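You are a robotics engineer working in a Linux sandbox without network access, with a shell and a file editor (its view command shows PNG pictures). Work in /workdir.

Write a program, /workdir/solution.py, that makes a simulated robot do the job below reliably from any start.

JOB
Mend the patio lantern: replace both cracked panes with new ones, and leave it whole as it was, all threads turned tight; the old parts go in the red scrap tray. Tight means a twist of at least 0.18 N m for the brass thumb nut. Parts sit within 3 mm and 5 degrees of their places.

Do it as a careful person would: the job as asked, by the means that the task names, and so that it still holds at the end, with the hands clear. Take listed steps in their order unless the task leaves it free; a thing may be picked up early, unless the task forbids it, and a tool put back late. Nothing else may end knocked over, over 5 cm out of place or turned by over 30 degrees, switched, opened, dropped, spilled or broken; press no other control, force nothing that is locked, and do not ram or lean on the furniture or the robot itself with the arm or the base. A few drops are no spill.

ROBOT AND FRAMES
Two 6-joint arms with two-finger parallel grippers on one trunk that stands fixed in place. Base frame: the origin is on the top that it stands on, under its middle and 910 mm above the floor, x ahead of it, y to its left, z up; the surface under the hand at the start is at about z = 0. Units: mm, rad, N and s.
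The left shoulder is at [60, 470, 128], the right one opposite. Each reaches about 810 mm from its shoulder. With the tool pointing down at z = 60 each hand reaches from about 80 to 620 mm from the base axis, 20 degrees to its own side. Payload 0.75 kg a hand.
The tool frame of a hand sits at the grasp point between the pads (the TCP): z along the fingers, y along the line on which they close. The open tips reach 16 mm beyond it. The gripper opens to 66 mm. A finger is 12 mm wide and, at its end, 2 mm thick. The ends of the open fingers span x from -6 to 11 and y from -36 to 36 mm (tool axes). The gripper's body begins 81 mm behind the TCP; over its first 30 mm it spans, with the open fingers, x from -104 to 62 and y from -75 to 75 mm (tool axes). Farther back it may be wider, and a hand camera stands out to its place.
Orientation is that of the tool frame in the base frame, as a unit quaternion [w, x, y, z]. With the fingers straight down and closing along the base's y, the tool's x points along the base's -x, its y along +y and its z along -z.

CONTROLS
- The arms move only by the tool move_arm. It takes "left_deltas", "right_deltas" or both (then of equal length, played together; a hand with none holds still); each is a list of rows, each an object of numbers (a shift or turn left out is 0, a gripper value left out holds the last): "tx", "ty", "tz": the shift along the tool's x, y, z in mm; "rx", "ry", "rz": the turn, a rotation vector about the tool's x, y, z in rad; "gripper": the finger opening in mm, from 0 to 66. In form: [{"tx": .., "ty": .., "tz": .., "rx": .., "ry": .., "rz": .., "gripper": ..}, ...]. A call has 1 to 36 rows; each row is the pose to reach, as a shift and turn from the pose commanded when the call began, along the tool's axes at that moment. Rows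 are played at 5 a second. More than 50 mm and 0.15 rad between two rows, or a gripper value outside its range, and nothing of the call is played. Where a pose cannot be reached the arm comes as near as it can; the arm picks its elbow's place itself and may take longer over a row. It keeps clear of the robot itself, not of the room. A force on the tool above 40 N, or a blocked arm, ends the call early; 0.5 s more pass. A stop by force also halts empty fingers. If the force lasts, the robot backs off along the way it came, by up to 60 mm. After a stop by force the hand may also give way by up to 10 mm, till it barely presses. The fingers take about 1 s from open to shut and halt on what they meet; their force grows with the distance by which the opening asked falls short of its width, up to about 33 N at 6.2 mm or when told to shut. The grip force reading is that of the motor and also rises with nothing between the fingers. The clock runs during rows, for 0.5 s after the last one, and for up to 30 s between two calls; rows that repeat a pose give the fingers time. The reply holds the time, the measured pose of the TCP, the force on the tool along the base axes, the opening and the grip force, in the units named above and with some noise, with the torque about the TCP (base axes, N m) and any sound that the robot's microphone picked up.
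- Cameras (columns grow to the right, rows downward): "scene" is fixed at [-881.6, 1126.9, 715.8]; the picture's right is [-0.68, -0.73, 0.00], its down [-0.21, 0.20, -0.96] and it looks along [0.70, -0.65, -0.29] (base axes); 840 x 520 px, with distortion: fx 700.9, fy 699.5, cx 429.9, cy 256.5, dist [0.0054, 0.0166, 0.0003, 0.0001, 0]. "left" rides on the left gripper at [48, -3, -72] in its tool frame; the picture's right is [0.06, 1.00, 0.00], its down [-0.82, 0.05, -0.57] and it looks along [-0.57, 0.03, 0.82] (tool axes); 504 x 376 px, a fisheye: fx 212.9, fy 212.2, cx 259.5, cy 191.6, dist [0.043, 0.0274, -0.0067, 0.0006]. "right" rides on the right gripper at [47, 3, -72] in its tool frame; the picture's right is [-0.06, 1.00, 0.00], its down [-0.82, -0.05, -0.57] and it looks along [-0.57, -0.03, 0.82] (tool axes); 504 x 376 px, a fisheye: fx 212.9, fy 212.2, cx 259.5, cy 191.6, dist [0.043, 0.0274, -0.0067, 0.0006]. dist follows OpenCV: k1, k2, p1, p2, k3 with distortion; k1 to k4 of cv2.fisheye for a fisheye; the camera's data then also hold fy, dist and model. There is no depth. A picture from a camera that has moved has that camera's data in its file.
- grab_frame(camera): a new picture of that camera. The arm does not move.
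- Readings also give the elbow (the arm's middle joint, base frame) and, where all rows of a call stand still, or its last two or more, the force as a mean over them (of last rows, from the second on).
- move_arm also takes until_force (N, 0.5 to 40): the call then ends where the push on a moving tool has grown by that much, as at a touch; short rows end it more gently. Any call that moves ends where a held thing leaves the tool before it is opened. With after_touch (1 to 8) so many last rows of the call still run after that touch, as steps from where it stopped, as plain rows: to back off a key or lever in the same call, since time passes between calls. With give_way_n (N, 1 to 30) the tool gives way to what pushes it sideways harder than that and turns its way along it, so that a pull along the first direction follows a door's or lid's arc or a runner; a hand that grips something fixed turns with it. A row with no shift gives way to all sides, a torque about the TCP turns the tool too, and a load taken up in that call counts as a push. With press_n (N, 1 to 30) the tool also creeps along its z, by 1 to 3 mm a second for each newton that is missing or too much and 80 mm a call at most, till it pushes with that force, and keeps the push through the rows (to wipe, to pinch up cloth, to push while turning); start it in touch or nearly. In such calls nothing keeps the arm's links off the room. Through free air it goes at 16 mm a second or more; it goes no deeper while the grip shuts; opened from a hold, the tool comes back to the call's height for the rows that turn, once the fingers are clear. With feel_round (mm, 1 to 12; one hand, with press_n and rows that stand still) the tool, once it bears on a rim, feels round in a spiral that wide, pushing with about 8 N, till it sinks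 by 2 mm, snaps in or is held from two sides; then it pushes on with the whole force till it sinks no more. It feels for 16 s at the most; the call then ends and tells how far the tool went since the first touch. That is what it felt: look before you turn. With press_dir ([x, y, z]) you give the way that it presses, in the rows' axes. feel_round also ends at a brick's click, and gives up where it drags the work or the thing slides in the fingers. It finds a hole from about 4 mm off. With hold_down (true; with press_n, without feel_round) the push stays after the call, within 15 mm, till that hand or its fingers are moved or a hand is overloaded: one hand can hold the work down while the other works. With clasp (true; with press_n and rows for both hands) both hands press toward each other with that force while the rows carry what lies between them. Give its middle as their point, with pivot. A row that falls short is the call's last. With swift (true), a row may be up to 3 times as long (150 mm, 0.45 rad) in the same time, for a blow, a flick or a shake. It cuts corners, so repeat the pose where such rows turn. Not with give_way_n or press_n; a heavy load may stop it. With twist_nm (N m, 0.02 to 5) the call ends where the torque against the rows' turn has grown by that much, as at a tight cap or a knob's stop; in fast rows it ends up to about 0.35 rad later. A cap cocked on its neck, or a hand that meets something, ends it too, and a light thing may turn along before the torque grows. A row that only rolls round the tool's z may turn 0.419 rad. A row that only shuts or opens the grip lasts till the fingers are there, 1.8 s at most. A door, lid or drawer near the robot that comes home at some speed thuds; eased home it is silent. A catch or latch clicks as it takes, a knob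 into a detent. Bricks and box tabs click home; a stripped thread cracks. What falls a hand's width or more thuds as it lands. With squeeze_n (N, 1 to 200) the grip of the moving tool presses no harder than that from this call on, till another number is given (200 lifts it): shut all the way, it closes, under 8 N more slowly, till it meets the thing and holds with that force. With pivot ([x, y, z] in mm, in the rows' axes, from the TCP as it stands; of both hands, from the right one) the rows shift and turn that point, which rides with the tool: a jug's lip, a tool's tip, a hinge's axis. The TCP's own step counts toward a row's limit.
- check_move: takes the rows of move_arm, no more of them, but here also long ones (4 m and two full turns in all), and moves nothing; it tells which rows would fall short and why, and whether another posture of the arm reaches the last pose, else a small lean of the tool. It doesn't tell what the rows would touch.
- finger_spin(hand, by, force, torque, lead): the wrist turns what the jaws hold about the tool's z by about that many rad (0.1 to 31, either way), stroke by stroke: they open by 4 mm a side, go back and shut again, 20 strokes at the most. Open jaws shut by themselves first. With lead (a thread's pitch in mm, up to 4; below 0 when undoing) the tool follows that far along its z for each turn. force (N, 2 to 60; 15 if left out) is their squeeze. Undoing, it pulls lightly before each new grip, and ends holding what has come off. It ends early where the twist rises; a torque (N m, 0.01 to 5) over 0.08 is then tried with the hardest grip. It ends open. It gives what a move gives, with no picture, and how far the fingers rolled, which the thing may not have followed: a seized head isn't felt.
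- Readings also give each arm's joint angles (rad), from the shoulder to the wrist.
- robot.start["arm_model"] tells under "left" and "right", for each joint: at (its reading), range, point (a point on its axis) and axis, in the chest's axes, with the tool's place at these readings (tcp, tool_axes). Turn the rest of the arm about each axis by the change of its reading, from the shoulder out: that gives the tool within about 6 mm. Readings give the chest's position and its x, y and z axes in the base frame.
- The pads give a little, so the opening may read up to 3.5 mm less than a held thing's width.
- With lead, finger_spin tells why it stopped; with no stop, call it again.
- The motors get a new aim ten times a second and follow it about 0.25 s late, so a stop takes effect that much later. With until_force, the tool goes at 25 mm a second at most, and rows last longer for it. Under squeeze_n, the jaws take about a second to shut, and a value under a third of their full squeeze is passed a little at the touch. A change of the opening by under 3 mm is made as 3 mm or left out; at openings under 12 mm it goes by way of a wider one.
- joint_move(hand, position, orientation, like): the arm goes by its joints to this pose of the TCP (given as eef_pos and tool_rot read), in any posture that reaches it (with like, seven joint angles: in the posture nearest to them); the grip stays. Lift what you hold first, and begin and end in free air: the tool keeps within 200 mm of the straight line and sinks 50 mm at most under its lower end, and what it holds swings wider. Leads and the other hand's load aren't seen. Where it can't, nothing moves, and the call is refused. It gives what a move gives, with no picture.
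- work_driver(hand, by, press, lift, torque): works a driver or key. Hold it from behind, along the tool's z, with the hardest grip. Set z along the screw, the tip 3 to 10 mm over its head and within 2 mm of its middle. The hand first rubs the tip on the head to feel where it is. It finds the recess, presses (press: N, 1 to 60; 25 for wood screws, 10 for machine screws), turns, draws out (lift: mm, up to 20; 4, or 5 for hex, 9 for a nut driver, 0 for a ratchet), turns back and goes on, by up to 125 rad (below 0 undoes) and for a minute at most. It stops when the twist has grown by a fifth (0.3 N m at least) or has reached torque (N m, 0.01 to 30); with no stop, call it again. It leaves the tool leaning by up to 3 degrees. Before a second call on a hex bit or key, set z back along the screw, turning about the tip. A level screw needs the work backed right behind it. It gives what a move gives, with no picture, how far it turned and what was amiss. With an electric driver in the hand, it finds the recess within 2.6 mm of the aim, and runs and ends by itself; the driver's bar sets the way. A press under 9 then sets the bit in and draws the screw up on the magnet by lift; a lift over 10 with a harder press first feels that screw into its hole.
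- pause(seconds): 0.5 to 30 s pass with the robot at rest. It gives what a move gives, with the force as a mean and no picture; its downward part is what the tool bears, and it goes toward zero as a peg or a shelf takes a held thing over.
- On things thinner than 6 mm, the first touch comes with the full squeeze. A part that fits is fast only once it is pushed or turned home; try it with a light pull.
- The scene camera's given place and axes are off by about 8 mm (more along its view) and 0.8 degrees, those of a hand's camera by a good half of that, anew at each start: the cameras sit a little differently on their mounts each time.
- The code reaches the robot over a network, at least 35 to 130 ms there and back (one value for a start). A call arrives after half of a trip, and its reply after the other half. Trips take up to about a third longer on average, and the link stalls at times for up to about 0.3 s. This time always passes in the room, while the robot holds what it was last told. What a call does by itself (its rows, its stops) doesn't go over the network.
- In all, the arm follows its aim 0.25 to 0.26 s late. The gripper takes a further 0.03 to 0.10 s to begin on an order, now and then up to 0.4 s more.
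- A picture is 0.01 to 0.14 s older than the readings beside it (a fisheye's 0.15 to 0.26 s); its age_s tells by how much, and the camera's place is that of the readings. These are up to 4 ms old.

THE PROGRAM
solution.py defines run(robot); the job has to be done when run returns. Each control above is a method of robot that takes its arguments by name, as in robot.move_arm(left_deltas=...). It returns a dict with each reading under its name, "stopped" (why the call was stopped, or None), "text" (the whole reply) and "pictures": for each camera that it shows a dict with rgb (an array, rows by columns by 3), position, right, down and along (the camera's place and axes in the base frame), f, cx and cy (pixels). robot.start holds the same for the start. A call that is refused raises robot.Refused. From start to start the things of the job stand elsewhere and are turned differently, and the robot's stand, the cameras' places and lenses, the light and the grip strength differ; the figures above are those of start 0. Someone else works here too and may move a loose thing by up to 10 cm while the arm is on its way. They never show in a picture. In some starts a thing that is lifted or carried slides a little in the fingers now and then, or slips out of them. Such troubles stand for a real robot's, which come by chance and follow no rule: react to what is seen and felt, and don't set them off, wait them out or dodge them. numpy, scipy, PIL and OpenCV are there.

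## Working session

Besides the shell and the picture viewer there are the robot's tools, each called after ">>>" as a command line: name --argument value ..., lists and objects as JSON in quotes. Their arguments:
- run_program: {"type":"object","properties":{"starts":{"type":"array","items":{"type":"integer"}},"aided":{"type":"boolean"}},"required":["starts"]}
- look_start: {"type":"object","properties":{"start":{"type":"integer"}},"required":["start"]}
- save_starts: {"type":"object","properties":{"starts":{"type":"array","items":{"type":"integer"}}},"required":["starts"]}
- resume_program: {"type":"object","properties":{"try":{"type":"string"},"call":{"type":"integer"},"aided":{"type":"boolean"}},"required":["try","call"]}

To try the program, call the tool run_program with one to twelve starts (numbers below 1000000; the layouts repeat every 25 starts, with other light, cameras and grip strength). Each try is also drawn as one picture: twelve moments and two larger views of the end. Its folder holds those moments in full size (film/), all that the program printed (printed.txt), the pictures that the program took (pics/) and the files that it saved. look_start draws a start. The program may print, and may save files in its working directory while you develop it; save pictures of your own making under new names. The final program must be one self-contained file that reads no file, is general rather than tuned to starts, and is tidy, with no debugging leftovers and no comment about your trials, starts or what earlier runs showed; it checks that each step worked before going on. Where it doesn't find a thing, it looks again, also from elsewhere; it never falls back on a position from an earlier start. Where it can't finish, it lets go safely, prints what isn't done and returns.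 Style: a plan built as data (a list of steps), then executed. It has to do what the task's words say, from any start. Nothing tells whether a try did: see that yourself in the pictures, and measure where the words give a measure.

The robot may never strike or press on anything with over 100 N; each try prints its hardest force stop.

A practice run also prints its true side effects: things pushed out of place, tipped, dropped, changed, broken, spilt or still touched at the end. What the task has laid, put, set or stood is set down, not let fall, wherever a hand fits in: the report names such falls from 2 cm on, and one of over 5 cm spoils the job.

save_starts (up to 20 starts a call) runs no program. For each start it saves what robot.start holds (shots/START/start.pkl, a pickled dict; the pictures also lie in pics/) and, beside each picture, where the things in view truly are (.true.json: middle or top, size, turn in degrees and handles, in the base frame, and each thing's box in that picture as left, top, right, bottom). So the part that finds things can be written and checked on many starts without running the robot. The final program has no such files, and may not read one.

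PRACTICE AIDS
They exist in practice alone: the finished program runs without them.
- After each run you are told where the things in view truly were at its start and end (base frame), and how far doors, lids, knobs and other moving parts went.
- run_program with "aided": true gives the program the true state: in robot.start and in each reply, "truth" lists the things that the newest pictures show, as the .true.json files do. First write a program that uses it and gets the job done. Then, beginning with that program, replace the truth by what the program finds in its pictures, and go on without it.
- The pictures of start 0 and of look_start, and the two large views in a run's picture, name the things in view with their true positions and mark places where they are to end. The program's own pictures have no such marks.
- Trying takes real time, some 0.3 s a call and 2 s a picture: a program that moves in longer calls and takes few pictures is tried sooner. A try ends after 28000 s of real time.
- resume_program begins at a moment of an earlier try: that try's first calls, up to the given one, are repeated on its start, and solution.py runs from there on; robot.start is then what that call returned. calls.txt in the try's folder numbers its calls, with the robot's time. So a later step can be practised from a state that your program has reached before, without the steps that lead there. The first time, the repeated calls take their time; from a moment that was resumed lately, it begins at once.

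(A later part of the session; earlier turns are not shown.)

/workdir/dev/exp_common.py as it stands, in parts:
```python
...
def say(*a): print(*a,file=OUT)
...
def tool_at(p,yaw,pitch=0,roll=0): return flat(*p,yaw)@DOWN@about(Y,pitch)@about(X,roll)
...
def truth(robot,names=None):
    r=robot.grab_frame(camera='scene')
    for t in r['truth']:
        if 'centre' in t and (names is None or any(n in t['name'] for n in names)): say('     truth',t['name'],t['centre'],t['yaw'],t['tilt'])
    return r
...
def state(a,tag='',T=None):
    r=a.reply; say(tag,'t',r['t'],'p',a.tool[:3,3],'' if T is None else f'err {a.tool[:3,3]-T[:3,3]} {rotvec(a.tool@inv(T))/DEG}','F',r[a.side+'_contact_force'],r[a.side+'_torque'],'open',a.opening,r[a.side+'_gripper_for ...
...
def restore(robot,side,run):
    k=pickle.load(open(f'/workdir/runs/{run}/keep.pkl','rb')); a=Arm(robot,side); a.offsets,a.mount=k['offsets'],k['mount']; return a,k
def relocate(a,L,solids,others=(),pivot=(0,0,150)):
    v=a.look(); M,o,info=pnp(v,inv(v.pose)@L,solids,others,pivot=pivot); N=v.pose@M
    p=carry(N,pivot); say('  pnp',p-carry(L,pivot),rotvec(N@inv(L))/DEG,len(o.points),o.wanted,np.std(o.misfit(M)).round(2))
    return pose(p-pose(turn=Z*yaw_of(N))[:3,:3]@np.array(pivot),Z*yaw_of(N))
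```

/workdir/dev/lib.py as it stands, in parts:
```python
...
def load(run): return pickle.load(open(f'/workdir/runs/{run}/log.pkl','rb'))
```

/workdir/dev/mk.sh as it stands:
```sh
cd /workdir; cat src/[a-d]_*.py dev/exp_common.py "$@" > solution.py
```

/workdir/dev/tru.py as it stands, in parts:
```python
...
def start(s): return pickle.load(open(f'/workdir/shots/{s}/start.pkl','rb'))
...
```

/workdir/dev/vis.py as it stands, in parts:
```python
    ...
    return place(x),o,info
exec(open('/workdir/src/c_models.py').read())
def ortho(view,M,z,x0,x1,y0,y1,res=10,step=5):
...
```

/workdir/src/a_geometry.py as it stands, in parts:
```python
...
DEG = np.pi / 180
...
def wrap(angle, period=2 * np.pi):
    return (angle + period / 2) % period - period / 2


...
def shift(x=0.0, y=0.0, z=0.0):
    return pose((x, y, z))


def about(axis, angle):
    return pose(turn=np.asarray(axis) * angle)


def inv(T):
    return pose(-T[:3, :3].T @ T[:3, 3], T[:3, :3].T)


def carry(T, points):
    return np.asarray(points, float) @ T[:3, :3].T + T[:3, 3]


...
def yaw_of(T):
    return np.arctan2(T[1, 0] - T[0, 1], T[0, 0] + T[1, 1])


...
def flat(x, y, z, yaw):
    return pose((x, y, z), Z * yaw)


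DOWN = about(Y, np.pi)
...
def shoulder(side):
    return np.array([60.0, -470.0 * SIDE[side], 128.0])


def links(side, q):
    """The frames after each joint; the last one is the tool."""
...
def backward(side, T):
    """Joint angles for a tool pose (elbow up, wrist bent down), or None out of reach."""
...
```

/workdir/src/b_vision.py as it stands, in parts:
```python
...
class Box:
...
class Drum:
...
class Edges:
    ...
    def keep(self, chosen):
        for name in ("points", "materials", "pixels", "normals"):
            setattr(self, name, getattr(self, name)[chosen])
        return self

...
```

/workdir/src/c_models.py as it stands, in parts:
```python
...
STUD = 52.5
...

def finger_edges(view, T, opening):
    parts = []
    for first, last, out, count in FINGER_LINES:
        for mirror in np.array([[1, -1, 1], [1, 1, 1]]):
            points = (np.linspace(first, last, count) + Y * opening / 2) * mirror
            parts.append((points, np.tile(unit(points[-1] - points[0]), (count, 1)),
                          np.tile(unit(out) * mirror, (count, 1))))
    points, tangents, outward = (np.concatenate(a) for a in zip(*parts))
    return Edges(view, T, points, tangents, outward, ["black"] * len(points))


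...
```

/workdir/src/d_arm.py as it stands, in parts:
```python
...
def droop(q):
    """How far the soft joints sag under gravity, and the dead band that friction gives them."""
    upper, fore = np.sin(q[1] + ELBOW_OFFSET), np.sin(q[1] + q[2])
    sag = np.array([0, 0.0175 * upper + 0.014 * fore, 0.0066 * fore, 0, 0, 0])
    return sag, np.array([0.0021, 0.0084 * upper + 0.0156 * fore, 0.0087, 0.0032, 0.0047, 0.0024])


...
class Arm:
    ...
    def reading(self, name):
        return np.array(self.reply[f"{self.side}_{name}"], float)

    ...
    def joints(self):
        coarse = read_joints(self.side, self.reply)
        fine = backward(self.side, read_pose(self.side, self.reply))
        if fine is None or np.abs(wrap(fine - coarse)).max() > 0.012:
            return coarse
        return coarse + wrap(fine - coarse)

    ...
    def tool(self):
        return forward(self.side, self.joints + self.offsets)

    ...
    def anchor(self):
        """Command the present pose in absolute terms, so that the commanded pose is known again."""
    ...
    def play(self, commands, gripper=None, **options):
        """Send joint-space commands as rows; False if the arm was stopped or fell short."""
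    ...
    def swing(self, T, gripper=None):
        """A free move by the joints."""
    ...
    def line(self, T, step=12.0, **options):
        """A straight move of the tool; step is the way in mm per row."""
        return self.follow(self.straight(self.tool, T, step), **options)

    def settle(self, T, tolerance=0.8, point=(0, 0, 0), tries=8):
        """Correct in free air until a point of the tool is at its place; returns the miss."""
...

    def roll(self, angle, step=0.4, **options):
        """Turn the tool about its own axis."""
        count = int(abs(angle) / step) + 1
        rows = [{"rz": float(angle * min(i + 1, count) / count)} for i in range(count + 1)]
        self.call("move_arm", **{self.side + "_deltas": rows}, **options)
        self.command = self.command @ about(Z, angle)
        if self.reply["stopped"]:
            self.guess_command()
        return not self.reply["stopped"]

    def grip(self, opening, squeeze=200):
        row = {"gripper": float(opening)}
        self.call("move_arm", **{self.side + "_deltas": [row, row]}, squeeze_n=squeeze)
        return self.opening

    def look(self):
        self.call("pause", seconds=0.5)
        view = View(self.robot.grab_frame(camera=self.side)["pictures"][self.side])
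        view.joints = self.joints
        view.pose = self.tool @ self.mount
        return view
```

View /workdir/dev/m.png

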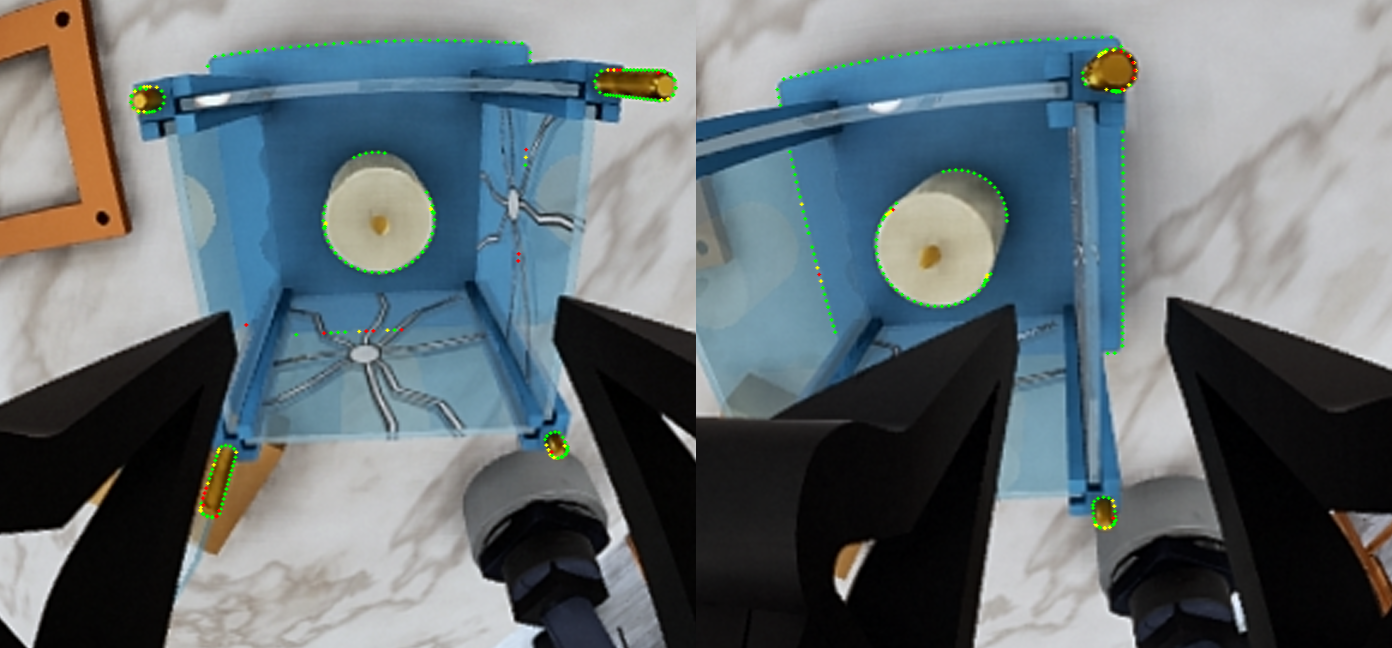

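```bash
cd /workdir && python3 - <<'EOF'
s=open('src/c_models.py').read()
s=s.replace('''

def finger_edges''','''
OPEN = [Box("blue", (-70, -70, 0), (70, 70, 28), 2), Drum("wax", (0, 0), 21.05, 28, 73)]
for s in np.array([(1, 1), (-1, 1), (-1, -1), (1, -1)]):
    OPEN += [Box("blue", (*(50 * s - 7), 28), (*(50 * s + 7), 143), traced=False),
             Drum("brass", STUD * s, 2.92, 143, 168.7 if s[0] == s[1] else 149)]


def finger_edges''',1)
open('src/c_models.py','w').write(s)
s=open('src/d_arm.py').read()
s=s.replace('''    def roll(self''','''    def jiggle(self, point, moves):
        """Shift a point of the tool by (x, y, yaw) moves with waist and wrist alone, so that the push stays."""
        base = backward(self.side, self.command)
        frames = links(self.side, self.joints)
        spot = carry(frames[-1], point)
        used = [0, 4, 5]
        axes = [frames[j][:3, 1 if j == 4 else 2] for j in used]
        gain = np.array([[*np.cross(axis, spot - frames[j][:3, 3])[:2], axis[2]] for j, axis in zip(used, axes)])
        turns = np.zeros((len(moves), 6))
        turns[:, used] = np.asarray(moves) @ np.linalg.inv(gain)
        ways = np.clip(np.diff(turns, axis=0, prepend=0 * turns[:1]) / 0.0003, -1, 1)
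        return self.play([*(base + turns + droop(base)[1] * ways), base + turns[-1]])

    def roll(self''',1)
open('src/d_arm.py','w').write(s)
EOF
cat > dev/exp13.py <<'EOF'
def sweep(direction,amp,step=0.6):
    way=[0,amp,-amp,0]; s=np.concatenate([np.linspace(p,q,int(abs(q-p)/step)+2)[1:] for p,q in zip(way,way[1:])])
    return np.outer(s,direction)
def main(robot):
    a,k=restore(robot,'right','016_start8'); a.anchor(); L=k['L']; L=shift(-0.5,-0.3,0)@L
    c=L[:3,3]; yaw=yaw_of(L); az=np.arctan2(*(c-shoulder('right'))[1::-1])
    ty=wrap(yaw-az,np.pi)+az
    p=carry(L,(0,-50,170)); a.swing(tool_at(p+[0,0,30],ty),24); a.line(tool_at(p,ty))
    L=relocate(a,L,OPEN,pivot=(0,-50,143))
    ty=wrap(yaw_of(L)-az,np.pi)+az
    T=tool_at(carry(L,(0,-50,135)),ty); a.line(T,6); say(a.settle(T,0.5)); state(a,'at',T); a.look()
    a.grip(0); state(a,'grip',T); a.look()
    S=flat(*carry(L,(0,-50,28)),ty)      # seat: bottom middle of the pane
    G=inv(a.tool)@S                       # pane in tool
    for dz in (5,20,60,100,125):
        U=shift(0,0,dz)@T; a.line(U,6); state(a,f'up {dz}',U); truth(robot,['cracked'])
    a.look(); L=relocate(a,L,OPEN,pivot=(0,-50,143)); S=flat(*carry(L,(0,-50,28)),wrap(yaw_of(L)-az,np.pi)+az)
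    keep(a,L=L,G=G,S=S)
    A=carry(G,(46.5,0,0)); B=carry(G,(-46.5,0,0))
    def rep(tag):
        P=inv(S)@a.tool@G; r=a.reply
        say(tag,'A',carry(P,(46.5,0,0))+[0,0,28],'B',carry(P,(-46.5,0,0))+[0,0,28],'F',r['right_contact_force'],r['right_torque'],r['right_opening'])
    for off,dyaw in ((0,0),(1.5,0),(-2,1.5),(2.5,-2)):
        say('--- trial',off,dyaw)
        def at(z,u=45.3,tilt=3*DEG): return S@shift(u,off,z-28)@about(Z,dyaw*DEG)@about(Y,tilt)@shift(-46.5,0,0)@inv(G)
        a.line(at(153),5); a.settle(at(153),0.5,A); rep('above'); 
        if off==0: a.look()
        a.line(at(145),3,relax=False); rep('145')
        a.line(at(140),1.5,relax=False); rep('140')
        a.play([backward('right',a.command)]*2); rep('wait')
        for amp in (2,3.5,5):
            if carry(a.tool@G,(46.5,0,0))[2]<141.5: break
            a.jiggle(A,sweep(np.r_[S[:2,1],0],amp)); rep(f'jig {amp}')
        a.look(); truth(robot,['cracked'])
        P=inv(S)@a.tool@G; off=carry(P,(46.5,0,0))[1]
        a.line(at(135,47.5),1.5,relax=False); rep('135')
        for amp in (2,3.5,5):
            if carry(a.tool@G,(-46.5,0,0))[2]<141.5: break
            a.jiggle(A,sweep([0,0,1/93],amp)); rep(f'yaw jig {amp}')
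        P=inv(S)@a.tool@G; dyaw=yaw_of(P)/DEG
        a.line(at(125,46.5,0),2,relax=False); rep('125'); truth(robot,['cracked'])
        a.line(at(100,46.5,0),5); rep('100')
        a.line(at(155,46.5,0),6); rep('out'); truth(robot,['cracked'])
EOF
sh dev/mk.sh dev/exp13.py
```

```text
(no output)
```

>>> resume_program --try "017_start8" --call 263 --aided true

```text
start 8: the program ran to its end; ended at 625 s after 102 calls; force stops 0; side effects: cracked pane is still touched; picture: runs/018_start8/film.png
truly, at the start (base frame, mm): patio lantern middle [202.0, -149.0, 85.0], turned -152.0 degrees; lantern pane middle [221.0, 62.0, 65.0], turned -96.0 degrees; lantern pane middle [274.0, 56.0, 65.0], turned -96.0 degrees; lantern pane middle [225.0, -193.0, 85.0], turned -152.0 degrees; lantern pane middle [246.0, -126.0, 85.0], turned -62.0 degrees; lantern frame middle [202.0, -149.0, 148.0], turned -152.0 degrees; lantern roof middle [202.0, -149.0, 189.0], turned -152.0 degrees; brass thumb nut middle [224.0, -78.0, 165.0], turned -152.0 degrees; brass thumb nut middle [180.0, -220.0, 165.0], turned -152.0 degrees; cracked pane middle [178.0, -105.0, 85.0], turned -152.0 degrees; scrap tray top [289.0, -431.0, 4.0], turned -85.0 degrees; red scrap tray middle [289.0, -431.0, 15.0], turned -85.0 degrees
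truly, at the end (base frame, mm): patio lantern middle [201.0, -150.0, 85.0], turned -152.0 degrees; lantern pane middle [221.0, 62.0, 65.0], turned -96.0 degrees; lantern pane middle [274.0, 56.0, 65.0], turned -96.0 degrees; lantern pane middle [225.0, -194.0, 85.0], turned -152.0 degrees; lantern pane middle [246.0, -126.0, 85.0], turned -62.0 degrees; lantern frame middle [400.0, -104.0, 5.0], turned -152.0 degrees; lantern roof middle [449.0, -324.0, 52.0], turned 160.0 degrees; brass thumb nut middle [382.0, -257.0, 9.0], turned 56.0 degrees; brass thumb nut middle [333.0, -258.0, 9.0], turned 55.0 degrees; cracked pane middle [160.0, -111.0, 218.0], turned -154.0 degrees; cracked pane middle [157.0, -173.0, 85.0], turned -62.0 degrees; scrap tray top [289.0, -431.0, 4.0], turned -85.0 degrees; pane block middle [247.0, 59.0, 17.0], turned -96.0 degrees; red scrap tray middle [289.0, -431.0, 15.0], turned -85.0 degrees
```

```bash
cd /workdir && cat runs/018_start8/out.txt | cut -c1-200 | awk '/truth/{ if ($0 !~ /157.0, -173/) print; next} {print}'; ls runs/018_start8/pics | grep right.png
```

```text
  pnp [0.65 1.43 0.49] [-0.42 -0.54 -0.57] 262 256 0.34
0.41008957989763395
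at t 494.4 p [ 178.62 -104.04  135.86] err [-0.08 -0.36  0.37] [ 0.14 -0.13  0.08] F [0.5, 1.0, 0.0] [0.04, -0.04, -0.01] open 24.1 0.1
grip t 497.2 p [ 178.19 -104.1   136.22] err [-0.51 -0.42  0.73] [-0.01  0.08  0.1 ] F [-0.5, -2.1, -0.2] [0.16, -0.02, 0.01] open 1.8 33.0
up 5 t 500.0 p [ 178.54 -103.89  140.72] err [-0.16 -0.2   0.23] [-0.    0.09  0.03] F [1.4, 3.3, -0.1] [-0.13, 0.02, -0.03] open 1.8 33.2
     truth cracked pane [178.0, -106.0, 89.0] -152.0 0
up 20 t 502.0 p [ 178.4  -104.04  155.09] err [-0.3  -0.35 -0.4 ] [0.15 0.04 0.07] F [1.4, 2.1, 0.0] [-0.16, 0.04, 0.0] open 1.8 32.9
     truth cracked pane [178.0, -106.0, 104.0] -152.0 1
up 60 t 504.9 p [ 178.8  -104.13  195.7 ] err [ 0.1  -0.44  0.2 ] [-0.05  0.07  0.06] F [0.4, 1.0, -0.4] [-0.12, 0.05, -0.03] open 1.8 32.7
     truth cracked pane [179.0, -106.0, 144.0] -152.0 0
up 100 t 507.7 p [ 178.74 -103.68  234.7 ] err [ 0.04  0.01 -0.79] [-0.16  0.07  0.04] F [0.3, 1.9, 0.8] [-0.18, -0.02, -0.06] open 1.8 33.2
     truth cracked pane [179.0, -106.0, 183.0] -152.0 0
up 125 t 510.1 p [ 178.72 -103.17  260.  ] err [ 0.02  0.51 -0.49] [-0.17  0.05  0.1 ] F [0.2, 3.2, 1.1] [-0.14, 0.01, -0.01] open 1.8 33.0
     truth cracked pane [179.0, -105.0, 208.0] -152.0 0
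  pnp [-0.08 -1.12  0.21] [-0.13 -0.57 -0.03] 182 198 0.53
--- trial 0 0
above A [ 45.74   0.12 152.81] B [-47.13  -0.05 157.65] F [0.6, -0.5, -1.9] [0.09, -0.07, 0.0] 1.8
145 A [ 45.6    0.15 144.6 ] B [-47.28   0.14 149.46] F [2.8, 7.2, 3.2] [-0.15, 0.07, -0.01] 1.8
140 A [ 45.98   0.32 140.47] B [-46.91   0.4  145.11] F [2.0, 7.7, 3.5] [-0.14, 0.07, 0.01] 1.8
wait A [ 45.88   0.15 140.37] B [-47.01   0.23 145.01] F [1.4, 6.3, 2.7] [-0.13, 0.1, -0.03] 1.8
     truth cracked pane [180.0, -106.0, 200.0] -152.0 3
135 A [ 47.33   0.37 134.43] B [-45.53   0.54 139.53] F [0.4, 1.5, 1.9] [-0.16, 0.07, -0.05] 1.8
125 A [ 47.36   0.1  125.16] B [-45.64   0.17 125.15] F [2.2, 6.9, 2.1] [-0.12, 0.07, 0.03] 1.8
     truth cracked pane [179.0, -106.0, 182.0] -152.0 1
100 A [46.41  0.33 98.64] B [-46.59   0.9   98.68] F [-0.8, -1.1, -1.9] [0.1, -0.09, 0.0] 1.8
out A [ 46.34  -0.1  154.79] B [-46.66   0.14 154.98] F [1.1, 2.0, 1.9] [-0.14, 0.01, 0.01] 1.8
     truth cracked pane [178.0, -107.0, 212.0] -152.0 1
--- trial 1.5 0
above A [ 45.19   1.94 153.48] B [-47.68   1.96 158.45] F [-0.4, 4.0, 1.7] [-0.16, 0.04, -0.01] 1.8
145 A [ 45.31   2.01 144.95] B [-47.56   2.02 149.99] F [2.3, 7.4, 3.1] [-0.13, 0.07, -0.04] 1.8
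140 A [ 45.37   2.17 139.75] B [-47.49   2.28 144.8 ] F [1.6, 7.5, 2.8] [-0.14, 0.08, -0.05] 1.8
wait A [ 45.27   2.   139.65] B [-47.59   2.11 144.7 ] F [1.9, 7.5, 4.2] [-0.09, 0.07, -0.02] 1.8
     truth cracked pane [179.0, -104.0, 199.0] -152.0 3
135 A [ 47.54   1.44 135.45] B [-45.34   1.83 140.14] F [-1.8, 0.0, 3.3] [-0.22, 0.15, 0.0] 1.8
125 A [ 47.85   1.09 125.9 ] B [-45.15   1.33 125.46] F [1.7, 8.0, 2.7] [-0.22, 0.06, 0.02] 1.8
     truth cracked pane [178.0, -105.0, 183.0] -152.0 0
100 A [ 46.12   0.83 100.34] B [-46.88   1.37 100.38] F [-0.1, -1.4, -2.9] [0.03, -0.01, -0.01] 1.8
out A [ 46.74   1.92 155.05] B [-46.26   2.16 155.07] F [1.2, 2.9, 1.2] [-0.14, 0.02, -0.01] 1.8
     truth cracked pane [177.0, -105.0, 212.0] -152.0 0
--- trial -2 1.5
above A [ 45.31  -1.76 153.44] B [-47.53  -4.41 158.2 ] F [-1.3, -1.6, -2.8] [0.08, -0.07, 0.0] 1.8
145 A [ 46.32  -0.97 143.28] B [-46.54  -3.41 147.88] F [2.8, 6.6, 3.2] [-0.16, 0.09, 0.02] 1.8
140 A [ 45.95  -1.71 140.86] B [-46.9   -4.1  145.52] F [2.4, 6.9, 3.0] [-0.13, 0.04, 0.02] 1.8
wait A [ 45.76  -1.83 140.76] B [-47.09  -4.22 145.42] F [2.1, 6.7, 2.7] [-0.11, 0.07, 0.02] 1.8
     truth cracked pane [181.0, -108.0, 200.0] -151.0 3
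135 A [ 46.58  -0.82 137.46] B [-46.27  -3.34 142.18] F [-0.2, 0.7, 8.0] [-0.3, 0.3, 0.0] 1.8
yaw jig 2 A [ 48.74  -0.72 136.73] B [-44.12  -2.86 141.23] F [0.1, 0.3, 8.1] [-0.09, 0.38, 0.11] 1.8
yaw jig 3.5 A [ 48.95  -1.08 133.7 ] B [-43.92  -2.76 138.26] F [0.8, 0.2, 1.3] [0.19, 0.03, -0.08] 1.8
125 A [ 49.49  -0.49 127.29] B [-43.49  -1.94 126.39] F [3.7, 9.9, 2.9] [0.12, 0.04, -0.06] 1.8
     truth cracked pane [179.0, -107.0, 184.0] -152.0 3
100 A [ 49.53   0.06 102.46] B [-43.46  -1.1  101.68] F [1.8, 3.7, -2.3] [0.35, -0.21, -0.14] 1.8
out A [ 46.8   -1.88 155.82] B [-46.19  -3.51 155.64] F [1.1, 2.6, 1.3] [-0.15, 0.05, -0.05] 1.8
     truth cracked pane [178.0, -109.0, 213.0] -151.0 2
--- trial 2.5 -2
above A [ 45.48   2.35 153.47] B [-47.35   5.59 158.11] F [-0.2, -0.6, -0.5] [0.01, -0.05, -0.01] 1.8
145 A [ 45.51   3.63 145.05] B [-47.31   6.85 149.79] F [1.7, 6.9, 2.5] [-0.15, 0.04, 0.01] 1.8
140 A [ 45.76   3.02 139.55] B [-47.06   6.16 144.3 ] F [2.4, 7.3, 3.4] [-0.12, 0.09, -0.01] 1.8
wait A [ 45.7    2.72 139.55] B [-47.12   5.87 144.3 ] F [0.5, 5.6, 2.8] [-0.04, 0.03, -0.01] 1.8
     truth cracked pane [177.0, -103.0, 199.0] -154.0 5
135 A [ 46.31   2.98 135.73] B [-46.49   6.17 140.89] F [0.3, 1.5, 8.0] [-0.3, 0.3, 0.01] 1.8
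yaw jig 2 A [ 47.73   2.76 135.2 ] B [-45.07   6.37 140.13] F [0.4, 2.3, 9.4] [-0.36, 0.4, -0.05] 1.8
125 A [ 50.15   3.53 142.09] B [-42.74   7.12 139.27] F [3.5, 6.1, 16.3] [-0.32, 0.42, 0.03] 1.8
     truth cracked pane [175.0, -104.0, 197.0] -154.0 3
100 A [ 65.27  -1.17 124.97] B [-27.33   5.03 118.88] F [9.2, 3.3, 19.7] [0.11, 0.23, -0.06] 1.8
out A [ 45.64   2.02 155.22] B [-47.29   5.69 155.34] F [-0.9, -3.8, -3.4] [0.15, -0.02, 0.07] 1.8
     truth cracked pane [160.0, -111.0, 218.0] -154.0 27
313_right.png
316_right.png
319_right.png
331_right.png
333_right.png
339_right.png
344_right.png
365_right.png
379_right.png
402_right.png
```

```bash
cd /workdir && python3 - <<'EOF'
import cv2,numpy as np
ims=[]
for n in (319,331,339,344,365,379,402):
    im=cv2.imread(f'runs/018_start8/pics/{n}_right.png')[10:200,200:330]
    im=cv2.resize(im,None,fx=2.2,fy=2.2,interpolation=cv2.INTER_CUBIC); cv2.putText(im,str(n),(4,16),0,0.6,(0,255,255),2); ims.append(im)
cv2.imwrite('dev/m.png',np.hstack(ims))
EOF
```

```text
(no output)
```

View /workdir/dev/m.png

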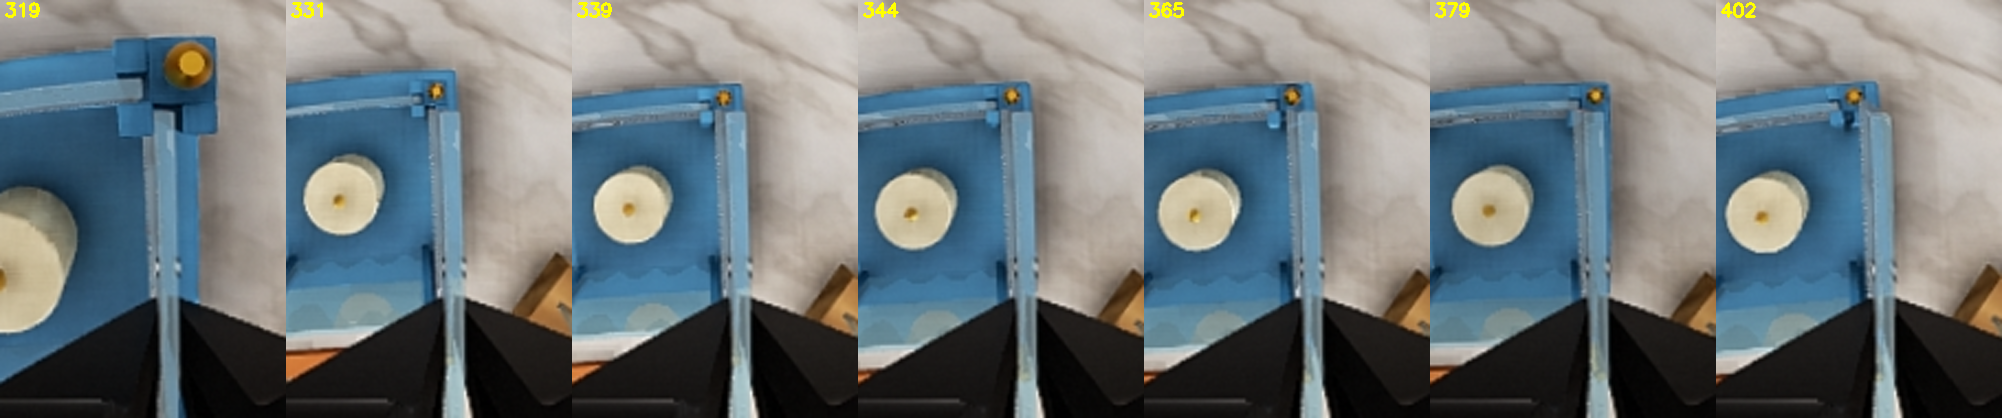

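```bash
cd /workdir && grep -n -E "up t|pull|settled|pnp" runs/016_start8/out.txt | head -12 | cut -c1-190; awk '{printf "%s:%s:%s ", $1,$2,$4}' runs/016_start8/calls.txt | cut -c1-2300; python3 - <<'EOF'
import pickle,numpy as np
s=pickle.load(open('/workdir/shots/8/start.pkl','rb'))
for j in s['arm_model']['right']['joints'] if 'joints' in s['arm_model']['right'] else s['arm_model']['right'].items(): print(j)
EOF
```

```text
3:  pnp [-2.32  1.26  0.21] [ 0.03 -0.52 -0.67] 89 82 0.68
5:settled t 61.8 p [ 177.95 -218.67  175.42] err [ 0.1   0.03 -0.29] [ 0.04 -0.09 -0.2 ] F [0.6, 0.7, -0.8] [0.13, -0.01, -0.01] open 35.7 0.0
12:pull t 121.3 p [ 176.76 -219.19  181.8 ] err [-1.09 -0.49  1.74] [ -0.26   0.12 -46.79] F [1.4, 0.0, -16.5] [0.18, -0.12, 0.06] open 23.4 15.9
16:pull t 134.4 p [ 177.32 -219.17  186.3 ] err [-0.53 -0.47  5.37] [ -0.27   0.12 -47.1 ] F [0.6, -0.5, -2.1] [0.05, 0.01, 0.01] open 23.4 13.1
19:up t 136.2 p [ 176.86 -219.42  194.3 ] err [-1.   -0.72 13.37] [ -0.18   0.22 -47.15] F [-0.4, 0.7, -0.9] [0.03, -0.01, 0.01] open 23.4 12.9
28:  pnp [ 0.82 -0.28 -0.3 ] [-0.36 -0.25 -0.59] 217 200 0.35
30:settled t 185.9 p [224.71 -78.51 175.81] err [ 0.13 -0.23  0.61] [-0.07  0.04 -0.11] F [0.0, 0.4, 0.0] [0.01, 0.03, 0.0] open 35.7 0.0
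37:pull t 244.3 p [223.77 -79.07 180.31] err [-0.81 -0.78  0.76] [  0.04   0.12 -46.21] F [-0.2, -1.5, -11.3] [0.04, -0.12, -0.02] open 23.4 12.0
40:pull t 257.3 p [223.27 -78.96 183.81] err [-1.32 -0.67  3.39] [  0.02   0.11 -46.53] F [-0.8, -0.6, -3.0] [0.03, -0.09, 0.0] open 23.4 12.6
42:up t 259.1 p [222.92 -79.22 191.87] err [-1.67 -0.93 11.45] [ -0.22   0.22 -46.43] F [1.0, 2.4, 0.2] [-0.08, 0.0, 0.0] open 23.4 13.1
52:roof up t 304.6 p [ 201.27 -149.03  198.2 ] err [-0.7  -0.04 -1.8 ] [-0.14  0.13  0.07] F [-0.2, -2.1, -5.8] [0.2, -0.01, 0.03] open 33.2 33.0
53:roof up t 306.3 p [ 200.83 -149.19  202.86] err [-1.13 -0.2  -2.14] [-0.25  0.34 -0.02] F [0.3, -0.8, -5.4] [0.22, -0.01, -0.05] open 33.2 33.0
1:0.9:joint_move 2:5.3:move_arm 3:6.5:pause 4:6.7:grab_frame 5:9.7:move_arm 6:10.8:pause 7:11.0:grab_frame 8:16.2:move_arm 9:17.4:pause 10:17.5:grab_frame 11:23.5:move_arm 12:25.9:move_arm 13:27.0:pause 14:27.2:grab_frame 15:32.8:move_arm 16:37.1:move_arm 17:38.2:pause 18:38.4:grab_frame 19:44.5:move_arm 20:45.6:pause 21:45.8:grab_frame 22:48.7:move_arm 23:50.7:move_arm 24:51.9:pause 25:52.1:grab_frame 26:59.3:move_arm 27:61.8:move_arm 28:63.6:move_arm 29:67.3:move_arm 30:68.5:move_arm 31:72.2:move_arm 32:74.1:move_arm 33:77.8:move_arm 34:79.2:move_arm 35:82.9:move_arm 36:84.6:move_arm 37:88.2:move_arm 38:89.5:move_arm 39:93.2:move_arm 40:94.8:move_arm 41:98.5:move_arm 42:99.8:move_arm 43:103.4:move_arm 44:104.9:move_arm 45:108.5:move_arm 46:109.8:move_arm 47:113.4:move_arm 48:114.9:move_arm 49:116.5:move_arm 50:120.2:move_arm 51:121.3:move_arm 52:121.4:grab_frame 53:122.9:move_arm 54:124.2:move_arm 55:127.8:move_arm 56:129.7:move_arm 57:133.3:move_arm 58:134.4:move_arm 59:134.6:grab_frame 60:136.2:move_arm 61:137.4:pause 62:137.5:grab_frame 63:137.7:grab_frame 64:139.8:move_arm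 65:141.0:pause 66:141.1:grab_frame 67:143.4:move_arm 68:148.7:move_arm 69:151.1:move_arm 70:152.3:pause 71:152.4:grab_frame 72:156.2:move_arm 73:157.3:pause 74:157.4:grab_frame 75:158.9:move_arm 76:160.0:move_arm 77:160.9:move_arm 78:161.8:move_arm 79:163.1:move_arm 80:163.2:grab_frame 81:165.3:move_arm 82:166.5:pause 83:166.7:grab_frame 84:169.8:move_arm 85:172.6:move_arm 86:174.7:move_arm 87:175.8:pause 88:176.0:grab_frame 89:183.2:move_arm 90:185.9:move_arm 91:187.6:move_arm 92:191.2:move_arm 93:192.5:move_arm 94:196.2:move_arm 95:198.0:move_arm 96:201.7:move_arm 97:202.9:move_arm 98:206.6:move_arm 99:208.5:move_arm 100:212.1:move_arm 101:213.4:move_arm 102:217.0:move_arm 103:218.9:move_arm 104:222.5:move_arm 105:223.8:move_arm 106:227.5:move_arm 107:229.3:move_arm 108:233.0:move_arm 109:234.3:move_arm 110:237.9:move_arm 111:239.6:move_arm 112:243.2:move_arm 113:244.3:move_arm 114:244.4:grab_frame 115:245.9:move_arm 116:247.1:move_arm 117:250.9:move_arm 118:252.5:move_arm 119:256.2:move_arm 120:257.3:move_arm 121:257.4:grab_frame 122:259.1:move_arm 123:260.2:pause 124:260.4:grab_frame 125:260.6:grab_frame 126:262.6:move_arm 127:263.8:pause 128:264.0:grab_frame 129:266.3:move_arm 130
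('at', [0.6175, -0.28536, 0.0, 1.39103, -0.00349, 2.04099, 0.61505])
('range', [[-3.05433, 3.05433], [-1.81514, 1.22173], [0.0, 0.0], [0.03491, 3.10669], [-3.05433, 3.05433], [-1.8326, 2.19911], [-3.05433, 3.05433]])
('point', [[60.0, -470.0, -48.0], [60.0, -470.0, 0.0], [60.0, -470.0, 0.0], [37.8, -485.8, 304.7], [183.5, -382.3, 394.4], [256.4, -330.6, 439.2], [256.1, -331.1, 334.5]])
('axis', [[0.0, 0.0, 1.0], [-0.579, 0.8154, 0.0], [0.0, 0.0, 0.0], [-0.579, 0.8154, 0.0], [0.7288, 0.5175, 0.4485], [-0.5777, 0.8163, -0.0032], [-0.0023, -0.0055, -1.0]])
('slides', [False, False, False, False, False, False, False])
('tcp', [256.0, -331.7, 239.5])
('tool_axes', [[-1.0, -0.0001, 0.0015], [-0.0001, 1.0, -0.0055], [-0.0015, -0.0055, -1.0]])
```

```bash
cd /workdir && cat > dev/exp14.py <<'EOF'
def lag(a): return wrap(backward(a.side,a.command)[5]-a.joints[5])
def main(robot):
    a,k=restore(robot,'right','016_start8'); a.anchor()
    n=np.array([177.85,-218.7,175.5]); yaw=yaw_of(a.tool@DOWN); say('q',a.joints)
    def tr(): 
        r=robot.grab_frame(camera='scene'); say('      ',[{k:v for k,v in t.items() if k not in('box','name','size')} for t in r['truth'] if 'nut' in t['name']])
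    for off in ((3,0),(2,0),(0,1.2),(0,0)):
        T=tool_at(n+[*off,0],yaw); a.line(shift(0,0,22)@T,5); a.settle(shift(0,0,22)@T,0.5); 
        for dz in (14,10,7,3):
            a.line(shift(0,0,dz)@T,1.5,relax=False); state(a,f'off {off} dz {dz}',T)
        tr()
    for i in range(9):
        if i: a.grip(0,8)
        a.roll(5.48); state(a,f'stroke {i} lag {lag(a):.3f}',T); tr()
        a.grip(34); a.roll(-5.48); a.settle(shift(0,0,max(5-0.87*i,0))@T,1.0)
    for sq in (8,12,16,22,33):
        a.grip(0,sq); row=[]
        for i in range(8):
            a.roll(0.02); row.append((round(lag(a)*1000),round(float(a.reading('torque')@a.tool[:3,2]),2)))
        say('squeeze',sq,a.reading('gripper_force'),row); a.grip(34)
EOF
sh dev/mk.sh dev/exp14.py
```

```text
(no output)
```

>>> resume_program --try "016_start8" --call 64 --aided true

```text
start 8: the program ran to its end; ended at 358 s after 136 calls; force stops 0; side effects: lantern roof is still touched; picture: runs/019_start8/film.png
truly, at the start (base frame, mm): patio lantern middle [202.0, -149.0, 85.0], turned -152.0 degrees; lantern pane middle [221.0, 62.0, 65.0], turned -96.0 degrees; lantern pane middle [274.0, 56.0, 65.0], turned -96.0 degrees; lantern pane middle [225.0, -193.0, 85.0], turned -152.0 degrees; lantern pane middle [246.0, -126.0, 85.0], turned -62.0 degrees; lantern frame middle [202.0, -149.0, 148.0], turned -152.0 degrees; lantern roof middle [202.0, -149.0, 189.0], turned -152.0 degrees; brass thumb nut middle [224.0, -78.0, 165.0], turned -152.0 degrees; brass thumb nut middle [180.0, -220.0, 165.0], turned -152.0 degrees; cracked pane middle [178.0, -105.0, 85.0], turned -152.0 degrees; scrap tray top [289.0, -431.0, 4.0], turned -85.0 degrees; red scrap tray middle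 [289.0, -431.0, 15.0], turned -85.0 degrees
truly, at the end (base frame, mm): patio lantern middle [193.0, -144.0, 88.0], turned -171.0 degrees; lantern pane middle [221.0, 62.0, 65.0], turned -96.0 degrees; lantern pane middle [274.0, 56.0, 65.0], turned -96.0 degrees; lantern pane middle [201.0, -193.0, 89.0], turned -171.0 degrees; lantern pane middle [243.0, -136.0, 87.0], turned -80.0 degrees; lantern frame middle [193.0, -141.0, 151.0], turned -171.0 degrees; lantern roof middle [193.0, -139.0, 192.0], turned -171.0 degrees; brass thumb nut middle [236.0, -80.0, 166.0], turned -171.0 degrees; brass thumb nut middle [149.0, -201.0, 170.0], turned -169.0 degrees; cracked pane middle [186.0, -94.0, 85.0], turned -171.0 degrees; cracked pane middle [144.0, -152.0, 87.0], turned -81.0 degrees; scrap tray top [289.0, -431.0, 4.0], turned -85.0 degrees; pane block middle [247.0, 59.0, 17.0], turned -96.0 degrees; red scrap tray middle [289.0, -431.0, 15.0], turned -85.0 degrees
```

```bash
cd /workdir && cat runs/019_start8/out.txt | cut -c1-230
```

```text
q [ 1.18 -0.27  1.92 -0.06  1.46 -2.66]
off (3, 0) dz 14 t 148.8 p [ 180.73 -218.4   189.42] err [-0.12  0.3  13.92] [ 0.06 -0.07  0.1 ] F [0.5, 0.8, 2.9] [-0.14, 0.09, -0.02] open 23.4 12.6
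off (3, 0) dz 10 t 150.0 p [ 181.91 -217.48  187.31] err [ 1.06  1.22 11.81] [ 0.41 -0.45 -0.05] F [0.3, 1.3, 11.4] [-0.11, 0.13, -0.02] open 23.8 13.1
off (3, 0) dz 7 t 151.5 p [ 182.57 -216.69  185.46] err [1.72 2.01 9.96] [ 0.81 -0.57 -0.08] F [2.2, 4.1, 11.0] [-0.11, 0.11, -0.03] open 23.8 13.2
off (3, 0) dz 3 t 153.2 p [ 180.59 -216.51  181.19] err [-0.26  2.19  5.69] [ 0.89 -0.07 -0.12] F [-1.5, -0.4, 4.4] [0.04, 0.06, -0.02] open 23.4 12.7
       [{'centre': [223.0, -79.0, 165.0], 'yaw': -152.0, 'tilt': 0, 'foot_top_z': [157.0, 174.0]}, {'centre': [183.0, -219.0, 174.0], 'yaw': -115.0, 'tilt': 30, 'foot_top_z': [158.0, 190.0]}]
off (2, 0) dz 14 t 157.3 p [ 179.6  -219.41  188.71] err [-0.25 -0.71 13.21] [-0.06 -0.11  0.1 ] F [0.6, 0.3, 2.2] [-0.1, 0.1, 0.03] open 23.4 13.0
off (2, 0) dz 10 t 158.6 p [ 180.25 -218.73  186.29] err [ 0.4  -0.03 10.79] [ 0.08 -0.19  0.06] F [0.2, 0.0, 6.1] [-0.15, 0.1, 0.05] open 23.4 12.8
off (2, 0) dz 7 t 159.8 p [ 180.85 -217.4   184.98] err [1.   1.3  9.48] [ 0.53 -0.53 -0.08] F [2.5, 1.8, 6.9] [-0.16, 0.06, 0.02] open 23.4 12.8
off (2, 0) dz 3 t 161.5 p [ 180.39 -216.64  180.3 ] err [0.54 2.06 4.8 ] [ 0.51 -0.06 -0.12] F [0.7, 3.9, 9.9] [-0.13, 0.07, -0.04] open 23.4 12.8
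       [{'centre': [223.0, -79.0, 165.0], 'yaw': -152.0, 'tilt': 0, 'foot_top_z': [157.0, 174.0]}, {'centre': [183.0, -219.0, 174.0], 'yaw': -115.0, 'tilt': 30, 'foot_top_z': [158.0, 190.0]}]
off (0, 1.2) dz 14 t 165.6 p [ 177.78 -217.63  189.17] err [-0.07 -0.13 13.67] [-0.27  0.07  0.  ] F [-0.8, -0.2, 2.9] [-0.14, 0.1, -0.01] open 23.4 13.0
off (0, 1.2) dz 10 t 167.0 p [ 177.92 -217.23  186.95] err [ 0.07  0.27 11.45] [-0.02  0.03 -0.03] F [1.3, 3.2, 4.2] [-0.16, 0.07, -0.02] open 23.4 12.8
off (0, 1.2) dz 7 t 168.2 p [ 179.63 -215.83  185.01] err [1.78 1.67 9.51] [ 0.36 -0.46 -0.08] F [2.5, 3.3, 7.6] [-0.1, 0.04, 0.03] open 23.4 12.9
off (0, 1.2) dz 3 t 169.9 p [ 180.14 -216.48  179.6 ] err [2.29 1.02 4.1 ] [ 0.14 -0.54 -0.03] F [1.6, 1.4, 13.1] [-0.17, 0.11, 0.02] open 23.4 12.7
       [{'centre': [223.0, -79.0, 165.0], 'yaw': -152.0, 'tilt': 0, 'foot_top_z': [157.0, 174.0]}, {'centre': [182.0, -218.0, 173.0], 'yaw': -114.0, 'tilt': 31, 'foot_top_z': [157.0, 190.0]}]
off (0, 0) dz 14 t 175.5 p [ 178.02 -218.89  189.25] err [ 0.17 -0.19 13.75] [-0.01  0.03 -0.  ] F [0.5, 1.5, 2.8] [-0.13, 0.07, 0.0] open 23.4 12.6
off (0, 0) dz 10 t 176.8 p [ 178.7  -217.81  186.43] err [ 0.85  0.89 10.93] [ 0.25 -0.01 -0.04] F [1.3, 0.9, 6.2] [-0.14, 0.11, -0.02] open 23.4 13.2
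off (0, 0) dz 7 t 178.0 p [ 179.26 -217.07  185.24] err [1.41 1.63 9.74] [ 0.45 -0.31 -0.07] F [2.0, 3.3, 10.4] [-0.15, 0.08, -0.02] open 23.4 12.6
off (0, 0) dz 3 t 179.7 p [ 180.03 -216.63  180.39] err [2.18 2.07 4.89] [ 0.63 -0.51 -0.03] F [2.0, 4.0, 6.0] [-0.05, -0.02, -0.03] open 23.4 12.9
       [{'centre': [223.0, -79.0, 165.0], 'yaw': -152.0, 'tilt': 0, 'foot_top_z': [157.0, 174.0]}, {'centre': [182.0, -219.0, 174.0], 'yaw': -115.0, 'tilt': 29, 'foot_top_z': [158.0, 189.0]}]
stroke 0 lag 0.010 t 183.5 p [ 176.47 -217.9   177.29] err [-1.38  0.8   1.79] [ 0.29  0.13 46.66] F [-0.8, 1.8, 3.0] [0.0, 0.02, -0.01] open 23.4 12.8
       [{'centre': [223.0, -79.0, 165.0], 'yaw': -152.0, 'tilt': 0, 'foot_top_z': [157.0, 174.0]}, {'centre': [179.0, -220.0, 172.0], 'yaw': -69.0, 'tilt': 10, 'foot_top_z': [161.0, 183.0]}]
stroke 1 lag 0.006 t 195.4 p [ 176.98 -218.88  181.58] err [-0.87 -0.18  6.08] [ 0.19  0.1  46.38] F [0.2, 1.6, 0.7] [-0.03, 0.09, 0.03] open 23.8 6.2
       [{'centre': [223.0, -79.0, 165.0], 'yaw': -152.0, 'tilt': 0, 'foot_top_z': [157.0, 174.0]}, {'centre': [179.0, -221.0, 171.0], 'yaw': -25.0, 'tilt': 0, 'foot_top_z': [162.0, 179.0]}]
stroke 2 lag 0.009 t 207.7 p [ 176.99 -218.9   180.29] err [-0.86 -0.2   4.79] [ 0.05  0.17 46.7 ] F [-0.4, -0.5, 0.8] [0.03, -0.03, 0.07] open 23.8 4.9
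       [{'centre': [223.0, -79.0, 165.0], 'yaw': -152.0, 'tilt': 0, 'foot_top_z': [157.0, 174.0]}, {'centre': [179.0, -221.0, 170.0], 'yaw': 21.0, 'tilt': 0, 'foot_top_z': [161.0, 178.0]}]
stroke 3 lag 0.009 t 219.8 p [ 177.1  -218.79  179.38] err [-0.75 -0.09  3.88] [ 0.19  0.09 46.68] F [0.5, 1.1, 0.0] [-0.12, 0.04, 0.04] open 23.8 5.9
       [{'centre': [223.0, -79.0, 165.0], 'yaw': -152.0, 'tilt': 0, 'foot_top_z': [157.0, 174.0]}, {'centre': [179.0, -221.0, 169.0], 'yaw': 65.0, 'tilt': 0, 'foot_top_z': [161.0, 178.0]}]
stroke 4 lag 0.013 t 230.5 p [ 177.21 -218.47  179.49] err [-0.64  0.23  3.99] [ 0.32  0.13 46.77] F [-1.5, -0.9, 0.2] [0.13, -0.01, 0.04] open 23.8 5.9
       [{'centre': [223.0, -79.0, 165.0], 'yaw': -152.0, 'tilt': 0, 'foot_top_z': [157.0, 174.0]}, {'centre': [179.0, -221.0, 168.0], 'yaw': 111.0, 'tilt': 0, 'foot_top_z': [160.0, 177.0]}]
stroke 5 lag 0.007 t 243.1 p [ 177.05 -218.3   176.87] err [-0.8   0.4   1.37] [ 0.33  0.01 46.57] F [-0.4, 0.3, -1.9] [0.08, 0.0, 0.01] open 23.8 8.8
       [{'centre': [223.0, -79.0, 165.0], 'yaw': -152.0, 'tilt': 0, 'foot_top_z': [157.0, 174.0]}, {'centre': [179.0, -221.0, 167.0], 'yaw': 155.0, 'tilt': 0, 'foot_top_z': [159.0, 176.0]}]
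stroke 6 lag -0.000 t 253.5 p [ 176.94 -218.65  177.33] err [-0.91  0.05  1.83] [ 0.09 -0.05 46.33] F [-1.4, -1.7, 0.5] [0.07, 0.0, 0.02] open 23.8 6.7
       [{'centre': [223.0, -79.0, 165.0], 'yaw': -152.0, 'tilt': 0, 'foot_top_z': [157.0, 174.0]}, {'centre': [179.0, -221.0, 166.0], 'yaw': -159.0, 'tilt': 0, 'foot_top_z': [158.0, 175.0]}]
stroke 7 lag 0.010 t 265.7 p [ 177.05 -218.41  175.7 ] err [-0.8   0.29  0.2 ] [ 0.15  0.2  46.73] F [-0.5, -0.4, 0.1] [-0.04, 0.05, 0.04] open 23.8 5.9
       [{'centre': [223.0, -79.0, 165.0], 'yaw': -152.0, 'tilt': 0, 'foot_top_z': [157.0, 174.0]}, {'centre': [179.0, -221.0, 166.0], 'yaw': -114.0, 'tilt': 0, 'foot_top_z': [157.0, 174.0]}]
   # 75 move_arm ['stopped in row 9 (right hand): the held thing left the tool; the commanded pose is now the measured one']
stroke 8 lag -0.003 t 275.5 p [ 173.02 -222.24  176.34] err [-4.83 -3.54  0.84] [  -1.65   -1.37 -178.03] F [-1.8, -0.2, -0.5] [-0.05, 0.05, -0.03] open 9.4 1.2
       [{'centre': [230.0, -66.0, 165.0], 'yaw': -152.0, 'tilt': 0, 'foot_top_z': [157.0, 174.0]}, {'centre': [186.0, -208.0, 165.0], 'yaw': -151.0, 'tilt': 0, 'foot_top_z': [157.0, 174.0]}]
   # 78 move_arm ['right hand out of reach, approached as far as the arm can: row 10 (row 10: joint 6 at its end (1 is at the shoulder); short by 1.0 mm and 0.401 rad)']
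squeeze 8 25.2 [(-1940, -0.03), (-1939, -0.02), (-1941, -0.04), (-1935, 0.02), (-1935, -0.02), (-1937, 0.0), (-1932, -0.01), (-1938, 0.01)]
squeeze 12 11.2 [(-1935, -0.0), (-1928, 0.01), (-1934, 0.01), (-1939, 0.01), (-1933, -0.02), (-1937, 0.01), (-1931, -0.01), (-1941, 0.02)]
squeeze 16 0.0 [(-1938, -0.01), (-1937, 0.01), (-1937, -0.03), (-1944, 0.01), (-1937, -0.02), (-1939, -0.04), (-1943, -0.01), (-1941, -0.02)]
squeeze 22 0.0 [(-1942, 0.0), (-1935, -0.05), (-1939, 0.02), (-1938, 0.02), (-1938, -0.02), (-1941, -0.0), (-1940, -0.01), (-1941, -0.02)]
squeeze 33 25.7 [(-1936, -0.01), (-1939, 0.01), (-1943, 0.0), (-1941, -0.04), (-1941, -0.05), (-1942, -0.02), (-1940, 0.0), (-1943, -0.02)]
```

```bash
cd /workdir && cat > dev/exp15.py <<'EOF'
def lag(a): return wrap(backward(a.side,a.command)[5]-a.joints[5])
def main(robot):
    a,k=restore(robot,'right','016_start8'); a.grip(34); a.anchor()
    yaw=yaw_of(a.tool@DOWN); T=tool_at((177.05,-218.6,175.5),yaw); a.settle(T,0.6); state(a,'set',T); say('q',a.joints)
    def tr(): 
        r=robot.grab_frame(camera='scene'); say('      ',[(t['centre'],t['yaw']) for t in r['truth'] if 'nut' in t['name']])
    a.grip(0,33); row=[]; q0=a.joints[5]; tr()
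    for i in range(80):
        a.roll(0.1 if i==0 or lag(a)<0.014 else 0.02); say(i,round(a.joints[5]-q0,3),round(lag(a)*1000),round(float(a.reading('torque')@a.tool[:3,2]),2),a.tool[:3,3]-T[:3,3],a.opening,a.reading('contact_force'))
        if lag(a)>0.02: tr()
        if lag(a)>0.2 or np.linalg.norm(a.tool[:2,3]-T[:2,3])>5: break
    a.grip(34); tr()
EOF
sh dev/mk.sh dev/exp15.py; sed -n 136,140p runs/019_start8/calls.txt
```

```text
136 267.1 s move_arm
137 270.8 s move_arm
138 272.9 s move_arm
139 275.5 s move_arm
140 275.6 s grab_frame
```

>>> resume_program --try "019_start8" --call 138 --aided true

```text
start 8: the program ran to its end; ended at 350 s after 109 calls; force stops 0; side effects: none; picture: runs/020_start8/film.png
truly, at the start (base frame, mm): patio lantern middle [202.0, -149.0, 85.0], turned -152.0 degrees; lantern pane middle [221.0, 62.0, 65.0], turned -96.0 degrees; lantern pane middle [274.0, 56.0, 65.0], turned -96.0 degrees; lantern pane middle [225.0, -193.0, 85.0], turned -152.0 degrees; lantern pane middle [246.0, -126.0, 85.0], turned -62.0 degrees; lantern frame middle [202.0, -149.0, 148.0], turned -152.0 degrees; lantern roof middle [202.0, -149.0, 189.0], turned -152.0 degrees; brass thumb nut middle [224.0, -78.0, 165.0], turned -152.0 degrees; brass thumb nut middle [180.0, -220.0, 165.0], turned -152.0 degrees; cracked pane middle [178.0, -105.0, 85.0], turned -152.0 degrees; scrap tray top [289.0, -431.0, 4.0], turned -85.0 degrees; red scrap tray middle [289.0, -431.0, 15.0], turned -85.0 degrees
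truly, at the end (base frame, mm): patio lantern middle [199.0, -148.0, 85.0], turned -154.0 degrees; lantern pane middle [221.0, 62.0, 65.0], turned -96.0 degrees; lantern pane middle [274.0, 56.0, 65.0], turned -96.0 degrees; lantern pane middle [221.0, -193.0, 85.0], turned -154.0 degrees; lantern pane middle [244.0, -127.0, 85.0], turned -64.0 degrees; lantern frame middle [199.0, -148.0, 148.0], turned -154.0 degrees; lantern roof middle [199.0, -148.0, 189.0], turned -154.0 degrees; brass thumb nut middle [224.0, -78.0, 165.0], turned -154.0 degrees; brass thumb nut middle [174.0, -218.0, 165.0], turned 179.0 degrees; cracked pane middle [177.0, -103.0, 85.0], turned -154.0 degrees; red scrap tray middle [289.0, -431.0, 15.0], turned -85.0 degrees; pane block middle [247.0, 59.0, 17.0], turned -96.0 degrees
```

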